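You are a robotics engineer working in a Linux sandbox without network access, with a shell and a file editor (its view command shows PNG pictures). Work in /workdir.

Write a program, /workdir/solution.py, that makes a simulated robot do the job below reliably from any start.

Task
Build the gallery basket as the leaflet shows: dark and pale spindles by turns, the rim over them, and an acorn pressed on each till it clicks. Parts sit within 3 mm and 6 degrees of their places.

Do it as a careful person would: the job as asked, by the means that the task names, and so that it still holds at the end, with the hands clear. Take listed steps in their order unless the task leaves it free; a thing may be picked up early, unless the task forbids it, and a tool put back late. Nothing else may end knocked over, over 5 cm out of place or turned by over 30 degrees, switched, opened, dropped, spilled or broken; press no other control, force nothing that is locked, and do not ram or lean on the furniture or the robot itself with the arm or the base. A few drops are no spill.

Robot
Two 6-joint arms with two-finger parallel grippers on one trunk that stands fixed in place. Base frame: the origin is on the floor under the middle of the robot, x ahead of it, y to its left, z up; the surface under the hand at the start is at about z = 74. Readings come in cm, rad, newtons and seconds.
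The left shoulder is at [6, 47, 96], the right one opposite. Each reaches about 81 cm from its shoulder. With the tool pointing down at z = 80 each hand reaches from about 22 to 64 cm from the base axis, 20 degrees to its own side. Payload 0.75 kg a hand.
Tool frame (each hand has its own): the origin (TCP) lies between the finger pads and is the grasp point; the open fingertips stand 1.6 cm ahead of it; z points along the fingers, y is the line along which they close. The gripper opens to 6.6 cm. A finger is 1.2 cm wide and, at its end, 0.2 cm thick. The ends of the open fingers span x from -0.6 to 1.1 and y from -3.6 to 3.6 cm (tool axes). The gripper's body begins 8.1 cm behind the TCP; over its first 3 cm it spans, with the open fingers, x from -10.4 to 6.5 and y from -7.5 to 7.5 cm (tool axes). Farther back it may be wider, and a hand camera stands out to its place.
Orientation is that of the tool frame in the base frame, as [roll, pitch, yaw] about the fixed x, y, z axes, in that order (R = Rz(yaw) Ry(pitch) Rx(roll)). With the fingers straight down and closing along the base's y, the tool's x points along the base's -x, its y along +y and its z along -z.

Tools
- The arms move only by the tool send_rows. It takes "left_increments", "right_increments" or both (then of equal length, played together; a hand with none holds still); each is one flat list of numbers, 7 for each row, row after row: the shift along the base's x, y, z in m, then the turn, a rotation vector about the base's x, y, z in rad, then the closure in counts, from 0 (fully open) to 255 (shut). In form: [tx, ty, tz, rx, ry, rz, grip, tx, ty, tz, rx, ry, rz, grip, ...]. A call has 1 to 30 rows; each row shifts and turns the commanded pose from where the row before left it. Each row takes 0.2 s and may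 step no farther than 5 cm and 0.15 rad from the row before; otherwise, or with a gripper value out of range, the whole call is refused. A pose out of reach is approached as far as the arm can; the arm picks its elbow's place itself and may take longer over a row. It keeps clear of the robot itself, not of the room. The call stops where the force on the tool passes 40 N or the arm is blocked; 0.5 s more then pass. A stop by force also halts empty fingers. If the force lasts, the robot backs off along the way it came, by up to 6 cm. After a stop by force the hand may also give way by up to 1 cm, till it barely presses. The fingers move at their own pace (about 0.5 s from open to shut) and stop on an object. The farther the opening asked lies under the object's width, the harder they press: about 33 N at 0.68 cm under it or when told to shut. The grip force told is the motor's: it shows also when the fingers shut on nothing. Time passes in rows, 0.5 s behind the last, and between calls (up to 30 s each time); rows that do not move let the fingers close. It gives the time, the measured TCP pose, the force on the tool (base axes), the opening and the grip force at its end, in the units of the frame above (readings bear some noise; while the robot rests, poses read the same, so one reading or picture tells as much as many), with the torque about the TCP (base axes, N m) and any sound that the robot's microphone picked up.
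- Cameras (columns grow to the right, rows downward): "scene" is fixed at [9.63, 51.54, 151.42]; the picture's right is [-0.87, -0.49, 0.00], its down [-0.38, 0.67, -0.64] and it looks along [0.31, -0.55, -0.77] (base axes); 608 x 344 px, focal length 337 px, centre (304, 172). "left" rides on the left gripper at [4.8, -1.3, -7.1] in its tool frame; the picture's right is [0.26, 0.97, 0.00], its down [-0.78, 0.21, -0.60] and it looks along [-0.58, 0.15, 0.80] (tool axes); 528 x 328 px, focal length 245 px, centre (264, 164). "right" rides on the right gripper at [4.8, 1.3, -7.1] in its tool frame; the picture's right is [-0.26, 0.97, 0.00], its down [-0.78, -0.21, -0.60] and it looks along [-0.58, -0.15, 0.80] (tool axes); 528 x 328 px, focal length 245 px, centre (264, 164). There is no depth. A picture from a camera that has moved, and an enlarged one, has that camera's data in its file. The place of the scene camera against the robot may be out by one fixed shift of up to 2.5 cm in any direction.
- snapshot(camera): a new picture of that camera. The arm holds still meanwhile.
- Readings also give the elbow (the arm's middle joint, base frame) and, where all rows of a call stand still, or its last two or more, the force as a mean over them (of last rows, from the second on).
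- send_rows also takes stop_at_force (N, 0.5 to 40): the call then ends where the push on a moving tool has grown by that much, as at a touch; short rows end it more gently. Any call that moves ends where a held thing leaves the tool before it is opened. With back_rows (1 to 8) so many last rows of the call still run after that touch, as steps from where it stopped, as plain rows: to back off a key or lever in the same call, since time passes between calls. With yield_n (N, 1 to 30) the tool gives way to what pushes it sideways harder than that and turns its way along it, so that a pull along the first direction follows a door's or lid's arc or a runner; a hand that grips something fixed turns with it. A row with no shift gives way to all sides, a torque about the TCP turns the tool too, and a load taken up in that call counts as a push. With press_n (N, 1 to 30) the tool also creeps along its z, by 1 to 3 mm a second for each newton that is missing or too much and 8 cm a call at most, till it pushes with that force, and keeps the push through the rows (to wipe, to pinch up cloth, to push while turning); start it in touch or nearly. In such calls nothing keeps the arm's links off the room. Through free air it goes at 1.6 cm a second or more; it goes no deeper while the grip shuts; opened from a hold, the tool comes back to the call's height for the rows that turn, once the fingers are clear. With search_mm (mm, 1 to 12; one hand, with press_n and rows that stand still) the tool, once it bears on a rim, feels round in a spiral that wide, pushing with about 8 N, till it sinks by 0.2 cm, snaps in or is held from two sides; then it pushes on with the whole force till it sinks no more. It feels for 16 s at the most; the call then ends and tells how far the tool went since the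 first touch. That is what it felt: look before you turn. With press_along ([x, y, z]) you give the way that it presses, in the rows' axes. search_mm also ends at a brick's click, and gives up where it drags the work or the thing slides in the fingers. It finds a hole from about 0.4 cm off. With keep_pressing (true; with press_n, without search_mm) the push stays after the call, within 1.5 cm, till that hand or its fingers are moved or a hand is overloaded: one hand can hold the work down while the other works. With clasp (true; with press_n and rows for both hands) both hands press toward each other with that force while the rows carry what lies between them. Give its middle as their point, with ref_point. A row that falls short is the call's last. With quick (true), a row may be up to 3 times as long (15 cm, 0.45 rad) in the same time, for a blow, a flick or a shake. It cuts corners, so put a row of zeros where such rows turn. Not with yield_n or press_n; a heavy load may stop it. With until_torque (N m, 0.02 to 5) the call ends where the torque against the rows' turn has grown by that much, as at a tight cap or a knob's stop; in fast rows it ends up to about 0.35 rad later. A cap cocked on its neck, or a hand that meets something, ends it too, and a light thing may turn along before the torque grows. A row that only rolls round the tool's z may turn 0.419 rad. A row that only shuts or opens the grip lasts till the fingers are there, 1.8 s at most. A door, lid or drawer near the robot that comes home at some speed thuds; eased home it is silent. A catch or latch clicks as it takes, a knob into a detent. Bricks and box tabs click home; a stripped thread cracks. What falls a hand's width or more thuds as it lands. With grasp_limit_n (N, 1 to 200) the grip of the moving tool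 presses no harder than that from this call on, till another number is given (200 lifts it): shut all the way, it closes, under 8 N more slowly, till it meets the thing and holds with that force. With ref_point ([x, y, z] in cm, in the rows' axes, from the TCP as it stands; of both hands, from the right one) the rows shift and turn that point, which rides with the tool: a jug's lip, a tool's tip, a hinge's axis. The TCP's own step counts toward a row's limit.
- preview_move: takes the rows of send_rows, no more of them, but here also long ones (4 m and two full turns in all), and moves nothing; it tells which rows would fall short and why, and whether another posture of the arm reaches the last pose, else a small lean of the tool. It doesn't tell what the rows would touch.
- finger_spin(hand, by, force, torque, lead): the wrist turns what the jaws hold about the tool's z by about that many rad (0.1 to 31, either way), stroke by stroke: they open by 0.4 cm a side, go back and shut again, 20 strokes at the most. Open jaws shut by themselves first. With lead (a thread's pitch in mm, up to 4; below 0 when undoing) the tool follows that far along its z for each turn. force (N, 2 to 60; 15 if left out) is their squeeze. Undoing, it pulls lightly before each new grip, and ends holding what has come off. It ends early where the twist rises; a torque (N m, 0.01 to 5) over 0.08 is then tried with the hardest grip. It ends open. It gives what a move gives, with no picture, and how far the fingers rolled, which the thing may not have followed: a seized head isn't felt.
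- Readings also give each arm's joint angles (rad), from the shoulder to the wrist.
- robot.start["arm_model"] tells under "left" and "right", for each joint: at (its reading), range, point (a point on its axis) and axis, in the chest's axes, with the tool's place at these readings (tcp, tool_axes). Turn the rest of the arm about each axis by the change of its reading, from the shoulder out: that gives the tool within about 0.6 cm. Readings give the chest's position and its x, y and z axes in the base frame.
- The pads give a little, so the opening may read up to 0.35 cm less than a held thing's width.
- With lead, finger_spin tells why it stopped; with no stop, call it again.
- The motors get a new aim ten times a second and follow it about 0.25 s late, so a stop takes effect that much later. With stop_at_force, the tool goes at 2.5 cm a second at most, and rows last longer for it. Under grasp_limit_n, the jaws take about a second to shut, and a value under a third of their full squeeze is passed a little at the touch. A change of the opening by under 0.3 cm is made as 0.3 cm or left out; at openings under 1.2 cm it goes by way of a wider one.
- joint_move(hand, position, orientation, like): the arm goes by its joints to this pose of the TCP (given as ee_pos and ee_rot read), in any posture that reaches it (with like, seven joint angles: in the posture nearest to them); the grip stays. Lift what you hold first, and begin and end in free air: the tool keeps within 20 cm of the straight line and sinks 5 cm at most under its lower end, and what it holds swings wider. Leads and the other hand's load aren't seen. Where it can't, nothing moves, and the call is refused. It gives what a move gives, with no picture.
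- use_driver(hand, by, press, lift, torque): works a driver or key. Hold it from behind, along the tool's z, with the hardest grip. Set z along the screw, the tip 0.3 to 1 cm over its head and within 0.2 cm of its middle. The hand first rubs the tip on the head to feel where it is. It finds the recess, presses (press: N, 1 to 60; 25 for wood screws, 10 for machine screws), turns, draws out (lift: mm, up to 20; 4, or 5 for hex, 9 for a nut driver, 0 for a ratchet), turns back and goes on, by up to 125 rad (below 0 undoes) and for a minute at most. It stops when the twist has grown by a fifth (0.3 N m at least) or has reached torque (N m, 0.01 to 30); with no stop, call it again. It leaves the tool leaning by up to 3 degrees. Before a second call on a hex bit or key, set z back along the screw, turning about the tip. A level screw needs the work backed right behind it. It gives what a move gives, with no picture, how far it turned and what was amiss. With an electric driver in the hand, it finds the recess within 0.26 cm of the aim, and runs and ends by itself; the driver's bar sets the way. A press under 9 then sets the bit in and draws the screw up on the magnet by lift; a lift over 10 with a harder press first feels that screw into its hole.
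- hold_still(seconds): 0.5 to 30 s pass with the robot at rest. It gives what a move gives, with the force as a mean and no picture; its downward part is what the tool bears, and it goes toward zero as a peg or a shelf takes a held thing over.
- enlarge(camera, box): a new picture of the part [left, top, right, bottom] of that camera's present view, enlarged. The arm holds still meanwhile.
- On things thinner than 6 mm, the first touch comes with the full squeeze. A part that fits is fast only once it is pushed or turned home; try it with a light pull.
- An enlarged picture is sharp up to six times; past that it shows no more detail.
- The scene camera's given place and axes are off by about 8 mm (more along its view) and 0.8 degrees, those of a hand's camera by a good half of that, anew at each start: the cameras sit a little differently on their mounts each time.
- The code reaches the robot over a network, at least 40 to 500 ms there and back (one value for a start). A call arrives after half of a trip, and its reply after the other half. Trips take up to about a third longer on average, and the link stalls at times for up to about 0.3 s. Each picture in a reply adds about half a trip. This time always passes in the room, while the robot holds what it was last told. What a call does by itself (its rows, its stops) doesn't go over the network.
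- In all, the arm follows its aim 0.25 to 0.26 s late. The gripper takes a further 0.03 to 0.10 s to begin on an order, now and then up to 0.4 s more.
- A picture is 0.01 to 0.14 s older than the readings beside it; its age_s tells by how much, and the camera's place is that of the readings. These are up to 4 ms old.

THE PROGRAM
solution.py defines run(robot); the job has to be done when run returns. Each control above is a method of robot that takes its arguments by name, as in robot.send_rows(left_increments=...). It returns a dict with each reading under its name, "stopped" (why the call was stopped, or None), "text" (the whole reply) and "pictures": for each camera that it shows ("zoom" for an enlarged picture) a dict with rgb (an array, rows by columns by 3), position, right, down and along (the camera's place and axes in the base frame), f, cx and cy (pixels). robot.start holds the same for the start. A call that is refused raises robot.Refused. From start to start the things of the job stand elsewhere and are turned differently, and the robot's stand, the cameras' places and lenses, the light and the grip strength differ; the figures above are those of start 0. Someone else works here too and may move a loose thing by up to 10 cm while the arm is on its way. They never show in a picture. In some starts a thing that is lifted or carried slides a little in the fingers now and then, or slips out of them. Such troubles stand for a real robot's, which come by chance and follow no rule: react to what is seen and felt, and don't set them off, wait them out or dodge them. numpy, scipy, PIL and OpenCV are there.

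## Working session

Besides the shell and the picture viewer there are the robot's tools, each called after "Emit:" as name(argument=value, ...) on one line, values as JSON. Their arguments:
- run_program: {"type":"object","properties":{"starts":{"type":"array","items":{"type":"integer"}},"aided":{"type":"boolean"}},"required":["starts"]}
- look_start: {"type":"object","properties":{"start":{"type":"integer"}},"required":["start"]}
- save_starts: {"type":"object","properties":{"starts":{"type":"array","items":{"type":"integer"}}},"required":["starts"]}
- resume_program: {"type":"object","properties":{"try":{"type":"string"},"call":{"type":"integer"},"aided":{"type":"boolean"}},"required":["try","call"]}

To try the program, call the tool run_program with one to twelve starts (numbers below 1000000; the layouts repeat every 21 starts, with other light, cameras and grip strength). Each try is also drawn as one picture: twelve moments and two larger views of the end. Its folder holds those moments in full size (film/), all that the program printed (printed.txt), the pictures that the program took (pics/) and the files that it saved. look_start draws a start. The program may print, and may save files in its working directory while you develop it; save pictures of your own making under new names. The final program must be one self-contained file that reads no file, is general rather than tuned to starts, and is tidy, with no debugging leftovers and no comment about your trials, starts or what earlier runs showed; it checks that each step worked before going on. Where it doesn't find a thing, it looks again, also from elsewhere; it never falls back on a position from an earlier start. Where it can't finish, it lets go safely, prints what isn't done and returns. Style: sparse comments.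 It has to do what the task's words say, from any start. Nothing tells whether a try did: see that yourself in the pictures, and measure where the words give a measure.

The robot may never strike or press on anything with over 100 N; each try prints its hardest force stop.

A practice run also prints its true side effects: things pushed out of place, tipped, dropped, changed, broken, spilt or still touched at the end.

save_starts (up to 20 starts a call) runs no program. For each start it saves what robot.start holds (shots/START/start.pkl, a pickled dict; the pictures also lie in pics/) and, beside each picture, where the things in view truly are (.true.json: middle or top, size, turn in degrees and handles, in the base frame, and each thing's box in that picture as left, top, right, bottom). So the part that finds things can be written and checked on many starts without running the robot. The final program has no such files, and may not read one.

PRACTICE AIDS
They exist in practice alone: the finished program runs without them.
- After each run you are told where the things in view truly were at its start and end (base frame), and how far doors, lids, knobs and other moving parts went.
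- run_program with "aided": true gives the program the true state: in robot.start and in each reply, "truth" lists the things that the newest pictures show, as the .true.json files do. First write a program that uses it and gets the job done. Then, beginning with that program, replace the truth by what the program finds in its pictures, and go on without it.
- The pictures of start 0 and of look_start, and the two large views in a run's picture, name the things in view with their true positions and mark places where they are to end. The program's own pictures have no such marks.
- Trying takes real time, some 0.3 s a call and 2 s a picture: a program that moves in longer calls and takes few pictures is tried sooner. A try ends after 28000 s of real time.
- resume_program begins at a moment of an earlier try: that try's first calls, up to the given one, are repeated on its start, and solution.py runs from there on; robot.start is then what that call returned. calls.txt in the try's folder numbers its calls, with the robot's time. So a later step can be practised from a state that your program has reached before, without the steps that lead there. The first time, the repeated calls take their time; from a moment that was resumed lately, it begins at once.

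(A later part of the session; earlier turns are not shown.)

```bash
cd /workdir && ls -la . src exp runs && cat src/10_geometry.py
```

```text
.:
total 52
drwxr-xr-x  9 agent agent 4096 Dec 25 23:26 .
drwxr-xr-x 22 root  root  4096 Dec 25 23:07 ..
drwxr-xr-x  2 agent agent 4096 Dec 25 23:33 exp
drwxr-xr-x  2 agent agent 4096 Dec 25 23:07 pics
drwxr-xr-x 11 agent agent 4096 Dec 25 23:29 runs
drwxr-xr-x 22 agent agent 4096 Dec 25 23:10 shots
-rw-r--r--  1 agent agent 7657 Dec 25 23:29 solution.py
drwxr-xr-x  2 agent agent 4096 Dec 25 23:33 src
drwxr-xr-x  3 agent agent 4096 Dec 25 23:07 start0
-rw-r--r--  1 agent agent  821 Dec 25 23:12 tile.py
drwxr-xr-x  2 agent agent 4096 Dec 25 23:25 tmp

exp:
total 80
drwxr-xr-x 2 agent agent 4096 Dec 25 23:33 .
drwxr-xr-x 9 agent agent 4096 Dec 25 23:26 ..
-rw-r--r-- 1 agent agent 1012 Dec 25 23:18 a1.py
-rw-r--r-- 1 agent agent 2721 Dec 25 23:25 a2.py
-rw-r--r-- 1 agent agent 3423 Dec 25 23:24 a3.py
-rw-r--r-- 1 agent agent 1844 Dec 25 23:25 a4.py
-rw-r--r-- 1 agent agent 1483 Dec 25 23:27 a5.py
-rw-r--r-- 1 agent agent 1098 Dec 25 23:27 a6.py
-rw-r--r-- 1 agent agent 1417 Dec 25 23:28 a7.py
-rw-r--r-- 1 agent agent  657 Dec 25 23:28 a8.py
-rw-r--r-- 1 agent agent 2874 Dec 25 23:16 base.py
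-rw-r--r-- 1 agent agent 1090 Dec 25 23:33 dev.py
-rw-r--r-- 1 agent agent  556 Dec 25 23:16 e1.py
-rw-r--r-- 1 agent agent 1353 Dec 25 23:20 e2.py
-rw-r--r-- 1 agent agent 1981 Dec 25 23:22 e3.py
-rw-r--r-- 1 agent agent 2388 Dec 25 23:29 e4.py
-rw-r--r-- 1 agent agent 2391 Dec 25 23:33 e5.py
-rw-r--r-- 1 agent agent 2817 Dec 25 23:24 fit0.py
-rw-r--r-- 1 agent agent  979 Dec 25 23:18 plot.py
-rw-r--r-- 1 agent agent  941 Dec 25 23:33 t1.py

runs:
total 44
drwxr-xr-x 11 agent agent 4096 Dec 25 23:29 .
drwxr-xr-x  9 agent agent 4096 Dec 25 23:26 ..
drwxr-xr-x  3 agent agent 4096 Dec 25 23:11 002_start1
drwxr-xr-x  4 agent agent 4096 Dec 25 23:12 003_start5
drwxr-xr-x  4 agent agent 4096 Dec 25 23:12 004_start5
drwxr-xr-x  4 agent agent 4096 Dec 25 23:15 005_start5
drwxr-xr-x  4 agent agent 4096 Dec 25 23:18 006_start5
drwxr-xr-x  4 agent agent 4096 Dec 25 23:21 007_start26
drwxr-xr-x  4 agent agent 4096 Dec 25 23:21 007_start5
drwxr-xr-x  4 agent agent 4096 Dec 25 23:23 008_start5
drwxr-xr-x  4 agent agent 4096 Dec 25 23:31 009_start5

src:
total 44
drwxr-xr-x 2 agent agent  4096 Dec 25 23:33 .
drwxr-xr-x 9 agent agent  4096 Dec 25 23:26 ..
-rw-r--r-- 1 agent agent  5269 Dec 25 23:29 10_geometry.py
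-rw-r--r-- 1 agent agent 13807 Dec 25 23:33 20_vision.py
-rw-r--r-- 1 agent agent 10514 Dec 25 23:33 30_arm.py
"""Builds the gallery basket with two soft arms and their hand cameras. Lengths are in cm."""
import cv2
import numpy as np
from scipy import ndimage
from scipy.spatial.transform import Rotation

TABLE = 74.0
X, Y, UP = np.eye(3)

DISH_TOP, DISH_R, HOLE_CIRCLE = 1.8, 9.2, 7.75
RIM_TOP, RIM_IN, RIM_OUT = 1.2, 6.55, 8.95
RACK_TOP = 2.0
TIP = np.array([0.25, 0.0, 1.6])


class Trouble(Exception):
    """A step did not work out."""


# Poses are 4 x 4 matrices; a twist is a shift followed by a rotation vector.

def rot(v):
    return cv2.Rodrigues(np.array(v, float))[0]


def rotvec(R):
    return Rotation.from_matrix(R).as_rotvec()


def pose(p=(0, 0, 0), R=np.eye(3)):
    T = np.eye(4)
    T[:3, :3], T[:3, 3] = R, p
    return T


def inv(T):
    return pose(-T[:3, 3] @ T[:3, :3], T[:3, :3].T)


def apply(T, P):
    return np.asarray(P, float) @ T[:3, :3].T + T[:3, 3]


def nudge(T, twist):
    return pose(T[:3, 3] + twist[:3], rot(twist[3:]) @ T[:3, :3])


def between(A, B):
    return np.r_[B[:3, 3] - A[:3, 3], rotvec(B[:3, :3] @ A[:3, :3].T)]


def shifted(T, d):
    return pose(T[:3, 3] + d, T[:3, :3])


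def on_table(x, y, yaw=0.0, height=0.0):
    return pose((x, y, TABLE + height), rot(UP * yaw))


def unit(v):
    return v / (np.linalg.norm(v, axis=-1, keepdims=True) + 1e-12)


def heading(v):
    return np.arctan2(v[1], v[0])


def toward(angle):
    return np.array([np.cos(angle), np.sin(angle), 0.0])


def wrap(angle, period=2 * np.pi):
    return (angle + period / 2) % period - period / 2


def gap(a, b):
    return np.linalg.norm(np.asarray(a)[..., :2] - np.asarray(b)[..., :2], axis=-1)


def turn_onto(a, b):
    axis = np.cross(a, b)
    return rot(unit(axis) * np.arctan2(np.linalg.norm(axis), a @ b))


def circle(r, z, n):
    a = np.arange(n) * 2 * np.pi / n
    return np.c_[r * np.cos(a), r * np.sin(a), np.full(n, z)]


def hand_axes(azimuth, tilt):
    """Fingers down, leaning by tilt toward azimuth; the camera is on the side behind."""
    return rot(UP * azimuth) @ rot(-Y * tilt) @ np.diag([-1.0, 1.0, -1.0])


def tip_pose(tip, R):
    return pose(np.asarray(tip, float) - R @ TIP, R)


def read_pose(reply, side):
    return pose(reply[side + "_ee_pos"], Rotation.from_euler("xyz", reply[side + "_ee_rot"]).as_matrix())


def camera_pose(picture):
    axes = np.array([picture["right"], picture["down"], picture["along"]], float).T
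    return pose(picture["position"], Rotation.from_matrix(axes).as_matrix())


class Chain:
    """Kinematics in the joints waist, shoulder, elbow, forearm roll, wrist pitch, wrist roll."""

    FLANGE = np.array([[0.0, 0.0, 1.0], [0.0, 1.0, 0.0], [-1.0, 0.0, 0.0]])

    def __init__(self, start, side):
        model, used = start["arm_model"][side], [0, 1, 3, 4, 5, 6]
        points, chest = np.array(model["point"])[used], np.array(start["chest position"], float)
        self.shoulder = chest + points[1]
        self.upper, self.fore, self.hand = (np.linalg.norm(a - b) for a, b in (
            (points[2], points[1]), (points[4], points[2]), (np.array(model["tcp"]), points[4])))
        axes = Rotation.from_matrix(np.array(model["tool_axes"]).T).as_matrix()
        q = self.ik(pose(chest + model["tcp"], axes), np.zeros(6))
        self.limits = np.array(model["range"])[used]
        self.limits[1:3] += (q - np.array(model["at"])[used])[1:3, None]

    def fk(self, q, full=False):
        waist = rot(UP * q[0])
        fore = waist @ rot(Y * (q[1] + q[2] - np.pi / 2))
        rolled = fore @ rot(X * q[3])
        R = rolled @ rot(Y * q[4]) @ rot(X * q[5]) @ self.FLANGE
        elbow = self.shoulder + self.upper * (waist[:, 0] * np.sin(q[1]) + UP * np.cos(q[1]))
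        wrist = elbow + self.fore * fore[:, 0]
        T = pose(wrist + self.hand * R[:, 2], R)
        if not full:
            return T
        axes = np.array([UP, waist[:, 1], waist[:, 1], fore[:, 0], rolled[:, 1], R[:, 2]])
        return T, axes, np.array([self.shoulder, self.shoulder, elbow, wrist, wrist, wrist])

    def jacobian(self, q, point):
        _, axes, points = self.fk(q, True)
        return np.vstack([np.cross(axes, point - points).T, axes.T])

    def ik(self, T, near):
        d = T[:3, 3] - self.hand * T[:3, 2] - self.shoulder
        reach = np.linalg.norm(d)
        bend = np.arccos(np.clip((reach ** 2 - self.upper ** 2 - self.fore ** 2) / (2 * self.upper * self.fore), -1, 1))
        lean = np.arctan2(np.hypot(d[0], d[1]), d[2]) - np.arctan2(
            self.fore * np.sin(bend), self.upper + self.fore * np.cos(bend))
        W = (rot(UP * heading(d)) @ rot(Y * (lean + bend - np.pi / 2))).T @ T[:3, :3] @ self.FLANGE.T
        rolls = np.array([np.arctan2(W[1, 0], -W[2, 0]), np.arctan2(W[0, 1], W[0, 2])])
        pitch = np.arccos(np.clip(W[0, 0], -1, 1))
        if abs(wrap(rolls[0] - near[3])) > 2.4:
            rolls, pitch = rolls + np.pi, -pitch
        rolls = near[[3, 5]] + wrap(rolls - near[[3, 5]])
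        return np.array([heading(d), lean, bend, rolls[0], pitch, rolls[1]])

    def comfort(self, q):
        """How far (rad) a posture is from joint limits, a stretched elbow and a straight wrist."""
        return min((q - self.limits[:, 0]).min(), (self.limits[:, 1] - q).min(), q[2] - 0.25, q[4] - 0.15,
                   1.75 - abs(q[3]))
```

```bash
cd /workdir && cat src/20_vision.py
```

```text
# Turned parts as (radius, height) outlines, from the foot up.

DISH = np.array([(0, 0), (8.95, 0), (9.2, 0.25), (9.2, 1.55), (8.95, 1.8), (0, 1.8)])
RIM = np.array([(6.75, 0), (8.75, 0), (8.95, 0.2), (8.95, 1.0), (8.75, 1.2), (6.75, 1.2), (6.55, 1.0), (6.55, 0.2),
                (6.75, 0), (8.75, 0)])
ACORN = np.array([(0, 0), (0.75, 0), (0.9, 0.15), (0.9, 0.85), (0.75, 0.95), (0.78, 1.25), (0.66, 1.7), (0.36, 2.15),
                  (0, 2.4)])
SPINDLE = np.array([(0, 0), (0.25, 0), (0.35, 0.1), (0.35, 1.1), (0.7, 1.1), (0.7, 1.5), (0.5, 1.7), (0.65, 1.9),
                    (0.5, 2.1), (0.8, 3.0), (0.75, 4.0), (0.45, 6.3), (0.6, 6.6), (0.5, 6.9), (0.7, 7.0), (0.7, 7.4),
                    (0.35, 7.4), (0.35, 9.4), (0.25, 9.5), (0, 9.5)])
HOLES = circle(HOLE_CIRCLE, 0.0, 8)

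# Cross-sections of a finger: height along the tool, x from, x to, y from, y to (y beyond the jaw's opening).
FINGER = np.array([(1.6, -0.35, 0.85, 0.0, 0.3), (-4.4, -1.9, 2.4, 0.55, 2.3), (-5.4, -2.9, 3.4, 0.65, 2.7),
                   (-6.6, -2.9, 3.4, 0.65, 2.7)])

# Kinds of edge: colour mix that falls outward across it (None: any change), colour inside, colour outside.
EDGES = {"wood": ((1, 0, -1), "wood", "table"), "hole": ((-1, 0, 0), None, "wood"),
         "acorn": ((1, -1.3, 0), "acorn", None), "pale": (None, "pale", None), "dark": (None, "dark", None),
         "finger": (None, "finger", None)}


def above(x, level, soft):
    return np.clip(0.5 + (x - level) / (2 * soft), 0, 1)


class View:
    """A picture with its camera's pose and its colour classes."""

    def __init__(self, picture, T, tool=None, opening=0.0):
        self.rgb = np.ascontiguousarray(picture["rgb"], np.float32)
        self.f, self.centre = picture["f"], np.array([picture["cx"], picture["cy"]]) - 0.5
        self.size = np.array(self.rgb.shape[1::-1])
        self.T, self.tool, self.opening = T, tool, opening
        tone = np.log(cv2.GaussianBlur(self.rgb, (0, 0), 0.7) + 4)
        a, b, light = tone[..., 0] - tone[..., 1], tone[..., 1] - tone[..., 2], tone.mean(2)
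        red = above(a - b, 0.27, 0.08) * above(a, 0.33, 0.08)
        self.colours = {
            "table": above(-a - b, 0.2, 0.1),
            "wood": above(a, 0.21, 0.05) * above(b, 0.15, 0.05) * (1 - red),
            "acorn": red,
            "pale": above(b, 0.2, 0.04) * above(b - a, 0.07, 0.04) * above(-a, -0.3, 0.04) * above(light, 4.1, 0.2),
            "dark": above(a, 0.17, 0.05) * above(b, 0.1, 0.05) * above(-light, -4.5, 0.15) * (1 - red),
            "finger": above(-light, -4.3, 0.15) * above(-abs(a + b), -0.33, 0.08)}

    @property
    def eye(self):
        return self.T[:3, 3]

    def project(self, P):
        C = (P - self.eye) @ self.T[:3, :3]
        return self.centre + self.f * C[..., :2] / np.maximum(C[..., 2:], 1e-3)

    def on_level(self, uv, z):
        uv = np.asarray(uv, float)
        d = np.concatenate([(uv - self.centre) / self.f, np.ones(uv.shape[:-1] + (1,))], -1) @ self.T[:3, :3].T
        return self.eye + d * (z - self.eye[2]) / np.minimum(d[..., 2:], -1e-3)

    def scale(self, p):
        return self.f / max((p - self.eye) @ self.T[:3, 2], 1.0)

    def sample(self, image, uv):
        flat = np.clip(uv.reshape(-1, 2), -5, 5000).astype(np.float32)
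        grid = np.resize(flat, (len(flat) // 1024 + 1, 1024, 2))
        out = cv2.remap(image, grid, None, cv2.INTER_LINEAR, borderMode=cv2.BORDER_REPLICATE)
        return out.reshape((-1,) + image.shape[2:])[:len(flat)].reshape(uv.shape[:-1] + image.shape[2:])

    def colour(self, name, P):
        return self.sample(self.colours[name], self.project(P))

    def sees(self, P, border=2.0, margin=0.06):
        """Which points are in the picture and not behind the camera's own fingers."""
        uv = self.project(P)
        seen = ((uv > border) & (uv < self.size - 1 - border)).all(-1)
        if self.tool is None or not seen.any():
            return seen
        back = inv(self.tool)
        eye, ends = apply(back, self.eye), apply(back, P[seen])
        clear = np.ones(len(ends), bool)
        for side in (1, -1):
            start, ray = eye * (1, side, 1) - Y * self.opening / 2, (ends - eye) * (1, side, 1)
            for normals, offsets in FINGER_SOLIDS:
                slope = ray @ normals.T
                cross = (offsets + margin - normals @ start) / np.where(abs(slope) < 1e-9, 1e-9, slope)
                enter = np.where(slope < 0, cross, 0).max(1)
                clear &= enter >= np.where(slope >= 0, cross, 0.985).min(1)
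        seen[seen] = clear
        return seen


def finger_solids():
    solids = []
    for a, b in zip(FINGER, FINGER[1:]):
        normals, offsets = [UP, -UP], [a[0], -b[0]]
        for column, axis, sign in ((1, X, -1), (2, X, 1), (3, Y, -1), (4, Y, 1)):
            n = unit(sign * (axis - UP * (b[column] - a[column]) / (b[0] - a[0])))
            normals.append(n)
            offsets.append(n @ (axis * a[column] + UP * a[0]))
        solids.append((np.array(normals), np.array(offsets)))
    return solids


FINGER_SOLIDS = finger_solids()


def outline(profile, eye, step):
    """Points and outward normals on the contour of a turned part, in its own frame."""
    rho, phi = np.hypot(eye[0], eye[1]) + 1e-6, heading(eye)
    d = np.diff(profile, axis=0)
    length = np.hypot(*d.T)
    n = np.c_[d[:, 1], -d[:, 0]] / length[:, None]
    level = profile[:-1, 0] * n[:, 0] - n[:, 1] * (eye[2] - profile[:-1, 1])
    rows = []
    for i, (r, z) in enumerate(profile[:-1]):
        if abs(level[i]) < abs(n[i, 0]) * rho:
            count = max(1, round(length[i] / step))
            along = profile[i] + d[i] * ((np.arange(count) + 0.5) / count)[:, None]
            rows.append(np.c_[along, np.tile(np.r_[np.arccos(level[i] / (n[i, 0] * rho)), n[i]], (count, 1))])
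        if i and n[i - 1, 0] * n[i, 1] > n[i - 1, 1] * n[i, 0]:
            count = max(2, round(np.pi * r / step))
            a = (np.arange(count) + 0.5) * np.pi / count
            a = a[(n[i, 0] * rho * np.cos(a) > level[i]) != (n[i - 1, 0] * rho * np.cos(a) > level[i - 1])]
            e = unit(np.c_[np.full(len(a), eye[2] - z), r - rho * np.cos(a)])
            rows.append(np.c_[np.tile((r, z), (len(a), 1)), a, e * np.sign(e @ (n[i] + n[i - 1]))[:, None]])
    r, z, a, nr, nz = np.tile(np.vstack(rows), (2, 1)).T
    a = phi + a * np.repeat([1, -1], len(a) // 2)
    P, N = np.c_[r * np.cos(a), r * np.sin(a), z], np.c_[nr * np.cos(a), nr * np.sin(a), nz]
    if profile[0, 0] > 0:
        return P, N
    heights = np.arange(0.02, profile[-1, 1], 0.06)
    rise = np.where(abs(z - eye[2]) < 1e-6, 1e-6, z - eye[2])
    passing = eye[:2] + (P - eye)[:, None, :2] * ((heights - eye[2]) / rise[:, None])[..., None]
    free = (np.linalg.norm(passing, axis=2) > np.interp(heights, profile[:, 1], profile[:, 0]) - 0.015).all(1)
    return P[free], N[free]


def bores(eye, top, radius, chamfer, which):
    """The visible edge of the dark part of chamfered holes."""
    out = circle(1.0, 0.0, 14)
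    centres = np.repeat(HOLES[list(which)], len(out), 0) + UP * top
    out = np.tile(out, (len(which), 1))
    P = centres + out * radius - UP * chamfer
    ray = eye - P
    covered = np.linalg.norm(out * radius + ray * (1, 1, 0) * chamfer / np.maximum(ray[:, 2:], 0.1), axis=1) > radius + chamfer
    N = unit(np.cross(ray, np.cross(UP, out)))
    return P[~covered], (N * np.sign((N * out).sum(1))[:, None])[~covered]


def round_model(kind, holes=range(8)):
    profile, bore = (DISH, (DISH_TOP, 0.39, 0.11)) if kind == "dish" else (RIM, (RIM_TOP, 0.42, 0.15))
    return lambda eye, step: [outline(profile, eye, step) + ("wood",)] + (
        [bores(eye, *bore, holes) + ("hole",)] if len(holes) else [])


def turned_model(profile, colour, low=-1.0, high=99.0):
    def edges(eye, step):
        P, N = outline(profile, eye, step)
        keep = (P[:, 2] > low) & (P[:, 2] < high)
        return [(P[keep], N[keep], colour)]
    return edges


def seek_edges(view, uv, normal, kind, reach):
    """Offset (px) of the likeliest edge along each normal, and whether there is one."""
    mix, inside, outside = EDGES[kind]
    s = np.arange(-np.ceil(reach) - 3, np.ceil(reach) + 3.1, 0.5)
    line = uv[:, None] + normal[:, None] * s[:, None]
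    side = normal[:, None, ::-1] * (0.8, -0.8)
    rgb = sum(view.sample(view.rgb, line + k * side) for k in (-1, 0, 1)) / 3
    fall = rgb[:, 3:-7] - rgb[:, 7:-3]
    fall = np.linalg.norm(fall, axis=2) if mix is None else fall @ np.array(mix, np.float32)
    score = fall * np.exp(-0.5 * (s[5:-5] / (1.2 * reach)) ** 2)
    if inside:
        share = view.sample(view.colours[inside], line)
        score = score * np.maximum(share[:, :-10], share[:, 2:-8])
    score = score * (view.sample(view.colours[outside], line[:, 10:]) if outside else 1 - 0.85 * share[:, 10:])
    peak = np.zeros(fall.shape, bool)
    peak[:, 1:-1] = (fall[:, 1:-1] >= fall[:, :-2]) & (fall[:, 1:-1] > fall[:, 2:])
    rows, best = np.arange(len(uv)), np.clip((score * peak).argmax(1), 1, fall.shape[1] - 2)
    a, b, c = (fall[rows, best + k] for k in (-1, 0, 1))
    offset = s[best + 5] + 0.25 * np.clip((a - c) / np.minimum(a - 2 * b + c, -1e-6), -1, 1)
    return offset, (score * peak)[rows, best] > 7


class Fit:
    """A part's pose, fitted to its edges in some views. Spread is the doubt about the first guess, in the given axes."""

    def __init__(self, views, model, T, spread, reach, axes=np.eye(3), skip=None):
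        self.T, guess = T, T
        prior = np.kron(np.eye(2), axes.T) / np.array(spread, float)[:, None]
        finest = max(view.scale(T[:3, 3]) for view in views)
        reaches = [2.5, 2.5]
        while reaches[0] < reach * finest:
            reaches.insert(0, min(reaches[0] * 1.7, reach * finest))
        self.share, self.count, self.information = 0.0, 0, prior.T @ prior
        for pixels in reaches:
            J, miss, tried = self.measure(views, model, pixels, finest, skip)
            if len(miss) < 6:
                self.share, self.count = 0.0, 0
                return
            step, pull = np.zeros(6), prior @ between(self.T, guess)
            for soft in (1.0, 0.5, 0.3, 0.2, 0.2, 0.2):
                weight = 1 / (1 + ((miss - J @ step) / (soft * pixels)) ** 2) ** 2 / (0.3 * pixels) ** 2
                self.information = J.T @ (J * weight[:, None]) + prior.T @ prior
                step = np.linalg.solve(self.information, J.T @ (weight * miss) + prior.T @ pull)
            self.T = nudge(self.T, step)
        self.count = int((abs(miss - J @ step) < 1.0).sum())
        self.share = self.count / tried

    def measure(self, views, model, pixels, finest, skip):
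        rows, misses, tried = [np.zeros((0, 6))], [np.zeros(0)], 1
        for view in views:
            scale = view.scale(self.T[:3, 3])
            for P, N, kind in model(apply(inv(self.T), view.eye), 3.0 / scale):
                P, N = apply(self.T, P), N @ self.T[:3, :3].T
                seen = view.sees(P, border=4.0)
                if skip:
                    seen &= ~skip(view, P)
                if not seen.any():
                    continue
                P, N = P[seen], N[seen]
                flat = (N @ view.T[:3, :3])[:, :2]
                reach = max(2.5, pixels * scale / finest)
                offset, found = seek_edges(view, view.project(P), unit(flat), kind, min(reach, 0.35 * scale + 1)
                                           if kind == "hole" else reach)
                gain = view.f / ((P - view.eye) @ view.T[:3, 2]) / np.linalg.norm(flat, axis=1)
                rows.append((np.c_[N, np.cross(P - self.T[:3, 3], N)] * gain[:, None])[found])
                misses.append(offset[found])
                tried += len(P)
        return np.vstack(rows), np.concatenate(misses), tried

    def doubt(self, point):
        """Standard deviation (cm) of a point that rides with the part, along x, y and z."""
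        carry = np.c_[np.eye(3), np.cross(np.eye(3), point - self.T[:3, 3]).T]
        return np.sqrt(np.diag(carry @ np.linalg.inv(self.information) @ carry.T))


def table_grid(step, height=0.0):
    x, y = np.meshgrid(np.arange(14, 86, step), np.arange(-66, 66, step), indexing="ij")
    return np.stack([x, y, np.full(x.shape, TABLE + height)], -1)


def spot_round(view, kind):
    """Rough place of the dish or the rim lying on the table, and how well it matches."""
    grid = table_grid(0.5, 1.2)
    seen = view.sees(grid) & (gap(grid, view.eye) < 2.5 * (view.eye[2] - TABLE))
    wood, table = (view.colour(name, grid) * seen for name in ("wood", "table"))
    r = np.hypot(*np.mgrid[-13:13.1:0.5, -13:13.1:0.5])
    zones = ((r > 6.8) & (r < 8.8), (r < 5.8), (r > 10.2) & (r < 12.2))
    wanted = (wood - table, wood - table if kind == "dish" else table - wood, table - wood)
    score = np.min([cv2.filter2D(image.astype(np.float32), -1, (zone / zone.sum()).astype(np.float32))
                    for image, zone in zip(wanted, zones)], 0)
    best = np.unravel_index(ndimage.uniform_filter(score, 3).argmax(), score.shape)
    return on_table(*grid[best][:2]), score[best]


def fit_round(view, kind, T, shift, lean):
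    """Fits the dish or the rim from a rough guess, finding its turn from its holes."""
    spread = [shift] * 3 + [lean, lean, 1e-3]
    T = Fit([view], round_model(kind, ()), T, spread, min(shift * 1.5, 2.0)).T
    turns = np.radians(np.arange(-22.5, 22.5, 0.75))
    top = (DISH_TOP if kind == "dish" else RIM_TOP) - 0.15
    P = np.array([apply(T, HOLES @ rot(UP * turn).T + UP * top) for turn in turns])
    red, seen = view.sample(view.rgb, view.project(P))[..., 0], view.sees(P)
    shade = ((red - np.median(red, 0)) * seen).sum(1)
    return Fit([view], round_model(kind), T @ pose(R=rot(UP * turns[shade.argmin()])), spread[:5] + [0.05], 0.3)
```

```bash
cd /workdir && cat src/30_arm.py && cat exp/dev.py && cat exp/e5.py
```

```text
OPEN = 6.6

# Doubt about an arm's errors: joint zeros, sag of four joints, base shift, camera shift and camera turn.
ERROR_SPREAD = np.r_[0.03, 0.02, 0.02, 0.03, 0.03, 0.05, 0.005, 0.005, 0.006, 0.006, 0.1, 0.1, 0.3,
                     0.4, 0.4, 0.9, 0.007, 0.007, 0.007]


class Arm:
    """One arm. Poses given to it are true poses; it corrects them for its estimated errors."""

    def __init__(self, robot, side):
        self.robot, self.side, self.reply = robot, side, robot.start
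        self.sign = 1 if side == "left" else -1
        self.chain = Chain(robot.start, side)
        self.base = self.chain.shoulder
        self.mount = inv(read_pose(robot.start, side)) @ camera_pose(robot.start["pictures"][side])
        self.lens = robot.start["pictures"][side]
        self.errors = np.zeros(len(ERROR_SPREAD))
        self.q = self.chain.ik(read_pose(robot.start, side), np.zeros(6))
        self.aim, self.slack, self.grip = self.q.copy(), 0.0, 0

    def sag(self, q):
        T, axes, points = self.chain.fk(q, True)
        lever = (axes * np.cross(T[:3, 3] - 10 * T[:3, 2] - points, -UP)).sum(1)
        return lever[1:5] / (50, 30, 10, 10)

    def bent(self, q):
        return self.errors[:6] + np.r_[0, self.errors[6:10] * self.sag(q), 0]

    def tool(self, q=None):
        q = self.q if q is None else q
        return shifted(self.chain.fk(q + self.bent(q)), self.errors[10:13])

    def tip(self):
        return apply(self.tool(), TIP)

    def true_mount(self):
        return self.mount @ pose(self.errors[13:16], rot(self.errors[16:19]))

    def camera(self, q):
        """The camera's pose and how it changes with the errors."""
        tool = self.tool(q)
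        T = tool @ self.true_mount()
        J = self.chain.jacobian(q + self.bent(q), T[:3, 3] - self.errors[10:13])
        return T, np.hstack([J, J[:, 1:5] * self.sag(q), np.eye(6)[:, :3], np.kron(np.eye(2), (tool @ self.mount)[:3, :3])])

    def solve(self, T, near=None):
        q = self.chain.ik(shifted(T, -self.errors[10:13]), self.q if near is None else near)
        return q - self.bent(q)

    def posture(self, T):
        return self.solve(T, np.zeros(6))

    def comfort(self, T):
        return self.chain.comfort(self.posture(T))

    def outward(self, p):
        return heading(np.asarray(p)[:2] - self.base[:2])

    @property
    def opening(self):
        return self.reply[self.side + "_grip_width"]

    @property
    def force(self):
        return np.array(self.reply.get(self.side + "_mean force", self.reply[self.side + "_wrist_force"]))

    def play(self, aims, rest=0, **options):
        """Sends the command through these postures; returns the reason if the robot stopped early."""
        rows, before = [], self.chain.fk(self.aim)
        for aim in aims:
            after = self.chain.fk(aim)
            d = between(before, after)
            n = int(max(np.linalg.norm(d[:3]) / 4.9, np.linalg.norm(d[3:]) / 0.149)) + 1
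            rows += [[*(d[:3] / (100 * n)), *(d[3:] / n), self.grip]] * n
            before = after
        rows += [[0] * 6 + [self.grip]] * rest
        goal = aims[-1] if len(aims) else self.aim
        for first in range(0, len(rows), 30):
            increments = [float(v) for row in rows[first:first + 30] for v in row]
            self.reply = self.robot.send_rows(**{self.side + "_increments": increments}, **options)
            if self.reply["stopped"]:
                break
        q = self.chain.ik(read_pose(self.reply, self.side), self.q if self.reply["stopped"] else goal)
        if self.reply["stopped"]:
            goal, self.slack = q, 0.0
        else:
            self.slack = np.clip(self.slack - (goal - self.aim - q + self.q)[1], 0, self.play_band(q))
        self.q, self.aim = q, goal.copy()
        return self.reply["stopped"]

    def play_band(self, q):
        """How far the shoulder's command can reverse before friction lets the joint follow."""
        return 0.035 * self.sag(q)[0]

    def follow(self, postures, gain=1.0, **options):
        """Moves through postures, carrying the present lag along and taking up the shoulder's play."""
        start, slack, aims, last = self.aim + self.slack * np.eye(6)[1], self.slack, [], self.q
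        for q in postures:
            if abs(q[1] - last[1]) > 0.008:
                slack, last = (0.0 if q[1] > last[1] else self.play_band(q)), q
            aims.append(start + gain * (q - self.q) - slack * np.eye(6)[1])
        return self.play(aims, **options)

    def line(self, T, pace=3.0, **options):
        here = self.tool()
        d = between(here, T)
        n = int(max(np.linalg.norm(d[:3]) / pace, np.linalg.norm(d[3:]) / 0.12)) + 1
        postures = [self.q]
        for k in range(n):
            postures.append(self.solve(nudge(here, d * (k + 1) / n), postures[-1]))
        return self.follow(postures[1:], **options)

    def rise(self, height, pace=3.0):
        return self.line(shifted(self.tool(), UP * height), pace)

    def swing(self, q, **options):
        """Moves by the joints, easing in and out."""
        path = [self.chain.fk(self.q + (q - self.q) * u) for u in np.linspace(0, 1, 9)]
        steps = abs(np.array([between(a, b) for a, b in zip(path, path[1:])]))
        n = int(1.25 * 8 * max(np.linalg.norm(steps[:, :3], axis=1).max() / 4.5,
                               np.linalg.norm(steps[:, 3:], axis=1).max() / 0.14)) + 1
        speed = np.minimum(np.minimum(np.arange(n) + 0.7, n - np.arange(n) - 0.3), 2.0)
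        return self.follow([self.q + (q - self.q) * u for u in np.cumsum(speed) / speed.sum()], **options)

    def settle(self, T, point=TIP, within=0.07, height=0.3, lean=0.02, tries=6):
        """Creeps onto a pose until a point that rides with the tool is in place."""
        for _ in range(tries + 1):
            miss = apply(self.tool(), point) - apply(T, point)
            good = np.hypot(*miss[:2]) < within and abs(miss[2]) < height and \
                np.linalg.norm(between(self.tool(), T)[3:]) < lean
            if good or _ == tries:
                return good
            self.follow([self.solve(T)], gain=0.7)

    def fingers(self, width, **options):
        self.grip = int(round(255 * np.clip(1 - width / OPEN, 0, 1)))
        self.play([], rest=1, **options)

    def look(self, around=None, margin=0.6):
        """A picture from the hand, enlarged to frame the given points."""
        box = None
        if around is not None:
            C = apply(inv(self.tool() @ self.true_mount()), around)
            size = np.array(self.lens["rgb"].shape[1::-1], float)
            uv = (self.lens["cx"], self.lens["cy"]) + self.lens["f"] * C[:, :2] / np.maximum(C[:, 2:], 1)
            pad = margin * self.lens["f"] / max(C[:, 2].mean(), 1)
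            low, high = np.clip(uv.min(0) - pad, 0, size), np.clip(uv.max(0) + pad, 0, size)
            half = size / 2 * max(((high - low) / size).max(), 0.2)
            middle = np.clip((low + high) / 2, half, size - half)
            if half[0] < 0.45 * size[0]:
                box = [int(round(v)) for v in (*(middle - half), *(middle + half))]
        if box:
            picture = self.robot.enlarge(camera=self.side, box=box)["pictures"]["zoom"]
        else:
            picture = self.robot.snapshot(camera=self.side)["pictures"][self.side]
        self.q = self.chain.ik(camera_pose(picture) @ inv(self.mount), self.q)
        view = View(picture, self.tool() @ self.true_mount(), self.tool(), self.opening)
        view.arm, view.q = self, self.q
        return view

    def viewpoint(self, target, R, distance, high=0.25):
        """The tool pose with these axes that shows the target above the fingertips."""
        mount = self.true_mount()
        return pose(target - R @ (mount[:3, 3] + distance * unit(mount[:3, 2] - high * mount[:3, 1])), R)


class Calibration:
    """Estimates both arms' errors from sightings of the dish and the rim on the table."""

    def __init__(self, arms):
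        self.arms, self.sightings, self.places, self.cost = arms, [], [], 0.0

    def add(self, view, fit, place=None):
        """Takes in a sighting of a known place, else of a new one; returns that place."""
        turn = np.kron(np.eye(2), view.T[:3, :3].T)
        doubt = turn @ np.linalg.inv(fit.information) @ turn.T + np.diag([0.03] * 3 + [0.002] * 3) ** 2
        seen = (view.arm, view.q, inv(view.T) @ fit.T, np.linalg.cholesky(np.linalg.inv(doubt)).T)
        errors, places = [arm.errors for arm in self.arms], self.places
        for where in ([] if place is None else [place]) + [len(places)]:
            self.places = places + [np.r_[fit.T[:2, 3], heading(fit.T[:3, 0])]] * (where == len(places))
            cost = self.solve(self.sightings + [seen + (where,)])
            if cost < self.cost + 45:
                self.sightings.append(seen + (where,))
                self.cost = cost
                return where
            for arm, old in zip(self.arms, errors):
                arm.errors = old
        self.places = places
        return place

    def solve(self, sightings):
        n = len(ERROR_SPREAD)
        for _ in range(4):
            size = 2 * n + 3 * len(self.places)
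            rows = [np.eye(size)[:2 * n] / np.tile(ERROR_SPREAD, 2)[:, None]]
            misses = [-arm.errors / ERROR_SPREAD for arm in self.arms]
            for arm, q, relative, weight, place in sightings:
                camera, J = arm.camera(q)
                seen, (x, y, yaw) = camera @ relative, self.places[place]
                yaw = heading(seen[:3, 0]) + wrap(yaw - heading(seen[:3, 0]), np.pi / 4)
                J[:3] += np.cross(J[3:].T, seen[:3, 3] - camera[:3, 3]).T
                row, first = np.zeros((6, size)), n * self.arms.index(arm)
                row[:, first:first + n] = J
                row[[0, 1, 5], 2 * n + 3 * place + np.arange(3)] = -1
                weight = weight @ np.kron(np.eye(2), camera[:3, :3].T)
                rows.append(weight @ row)
                misses.append(weight @ between(seen, on_table(x, y, yaw)))
            A, b = np.vstack(rows), np.concatenate(misses)
            step = np.linalg.solve(A.T @ A + 1e-9 * np.eye(size), A.T @ b)
            for k, arm in enumerate(self.arms):
                arm.errors = arm.errors + step[k * n:(k + 1) * n]
            self.places = [place + d for place, d in zip(self.places, step[2 * n:].reshape(-1, 3))]
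        return ((A @ step - b) ** 2).sum()

    def where(self, place):
        return on_table(*self.places[place])


import pickle as _pickle, os as _os, time as _time, copy as _copy
np.set_printoptions(precision=2, suppress=True, linewidth=220)
_LOG = open('log.txt', 'w', buffering=1)
def log(*a): print('[%d]' % len(_REC), *a, file=_LOG)
_REC = []
class Recorder:
    def __init__(self, robot):
        self._r = robot; self.start = robot.start; self.Refused = robot.Refused; self.truth = robot.start.get('truth')
    def __getattr__(self, name):
        def call(**kw):
            r = getattr(self._r, name)(**kw)
            slim = {k: v for k, v in r.items() if k != 'pictures'}
            slim['pictures'] = {c: {k: (cv2.imencode('.png', v)[1] if k == 'rgb' else v) for k, v in p.items()} for c, p in r.get('pictures', {}).items()}
            _REC.append((name, kw, slim)); self.truth = r.get('truth', self.truth)
            if r.get('stopped'): log('STOP', r['stopped'])
            for k, v in r.items():
                if 'sound' in k or 'heard' in k: log('SOUND', k, v)
            return r
        return call
def save_rec(robot): _pickle.dump((robot.start, _REC), open('rec.pkl', 'wb'))

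def run(robot):
    robot = Recorder(robot)
    try: main(robot)
    finally: save_rec(robot)
def main(robot):
    arms = [Arm(robot, 'left'), Arm(robot, 'right')]
    cal = Calibration(arms)
    views = []
    for a in arms:
        a.line(pose([a.tool()[0,3], a.tool()[1,3], 106], a.tool()[:3,:3]))
        a.swing(a.posture(pose([28, a.sign*40, 108], hand_axes(0, -0.3))))
    dish = None; place = None
    for a in arms:
        for y, az in ((40, 0), (15, -0.3)):
            a.swing(a.posture(pose([34, a.sign*y, 108], hand_axes(az*a.sign, -0.3))), rest=1)
            v = a.look(); views.append(v)
            for kind in ('dish', 'rim'):
                T, s = spot_round(v, kind)
                if s > 0.3:
                    f = fit_round(v, kind, T, 1.5, 0.05); log(a.side, kind, s, f.T[:3,3], f.share, f.count)
                    if kind == 'dish' and f.share > 0.6: place = cal.add(v, f, place)
        az = a.outward(cal.where(place)[:3,3])
        for daz, tilt, roll, dist in [(0,0,0,30),(0,-0.1,1.5,26),(0.7,0.3,0,26),(0,0.45,0,27),(-0.7,0.3,0,26),(0,-0.1,-1.5,26),(0,0.5,-2.6,25),(0,-0.3,0,24)]:
            D = cal.where(place)
            for k in range(12):
                T = a.viewpoint(D[:3,3]+UP*1.8, hand_axes(az+daz, tilt+0.06*k) @ rot(UP*roll), dist+k*0.7)
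                if a.comfort(T) > 0.1 and T[2,3] > 89.5: break
            else: log('skip'); continue
            a.swing(a.posture(T), rest=1)
            v = a.look(apply(D, circle(9.2, 1, 16)), 2.0); views.append(v)
            T, s = spot_round(v, 'dish')
            f = fit_round(v, 'dish', T, 1.5, 0.05); c0 = cal.cost
            if f.share > 0.6: place = cal.add(v, f, place)
            log(a.side, k, 'spot %.2f share %.2f n %d' % (s, f.share, f.count), 'place', place, 'innov', between(D, f.T)[:3], np.degrees(between(D, f.T)[3:5]), 'dcost %.1f' % (cal.cost - c0))
        a.swing(a.posture(pose([36, a.sign*40, 108], hand_axes(a.sign*0.2, 0))), rest=1)
        for w in (6.6, 4.0, 2.0):
            a.fingers(w); a.play([], rest=2); a.look()
        a.fingers(6.6)
        log(a.side, 'err', np.degrees(a.errors[:10]), a.errors[10:16], np.degrees(a.errors[16:]))
    D = cal.where(place); print('dish', D[:2,3], np.degrees(heading(D[:3,0])) % 45, 'places', len(cal.places), 'cost %.0f' % cal.cost, len(cal.sightings))
    _pickle.dump([a.errors for a in arms], open('errors.pkl', 'wb'))
```

```bash
cd /workdir && cat src/*.py exp/dev.py exp/e5.py > solution.py && python3 -c "import solution"
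```

```text
(no output)
```

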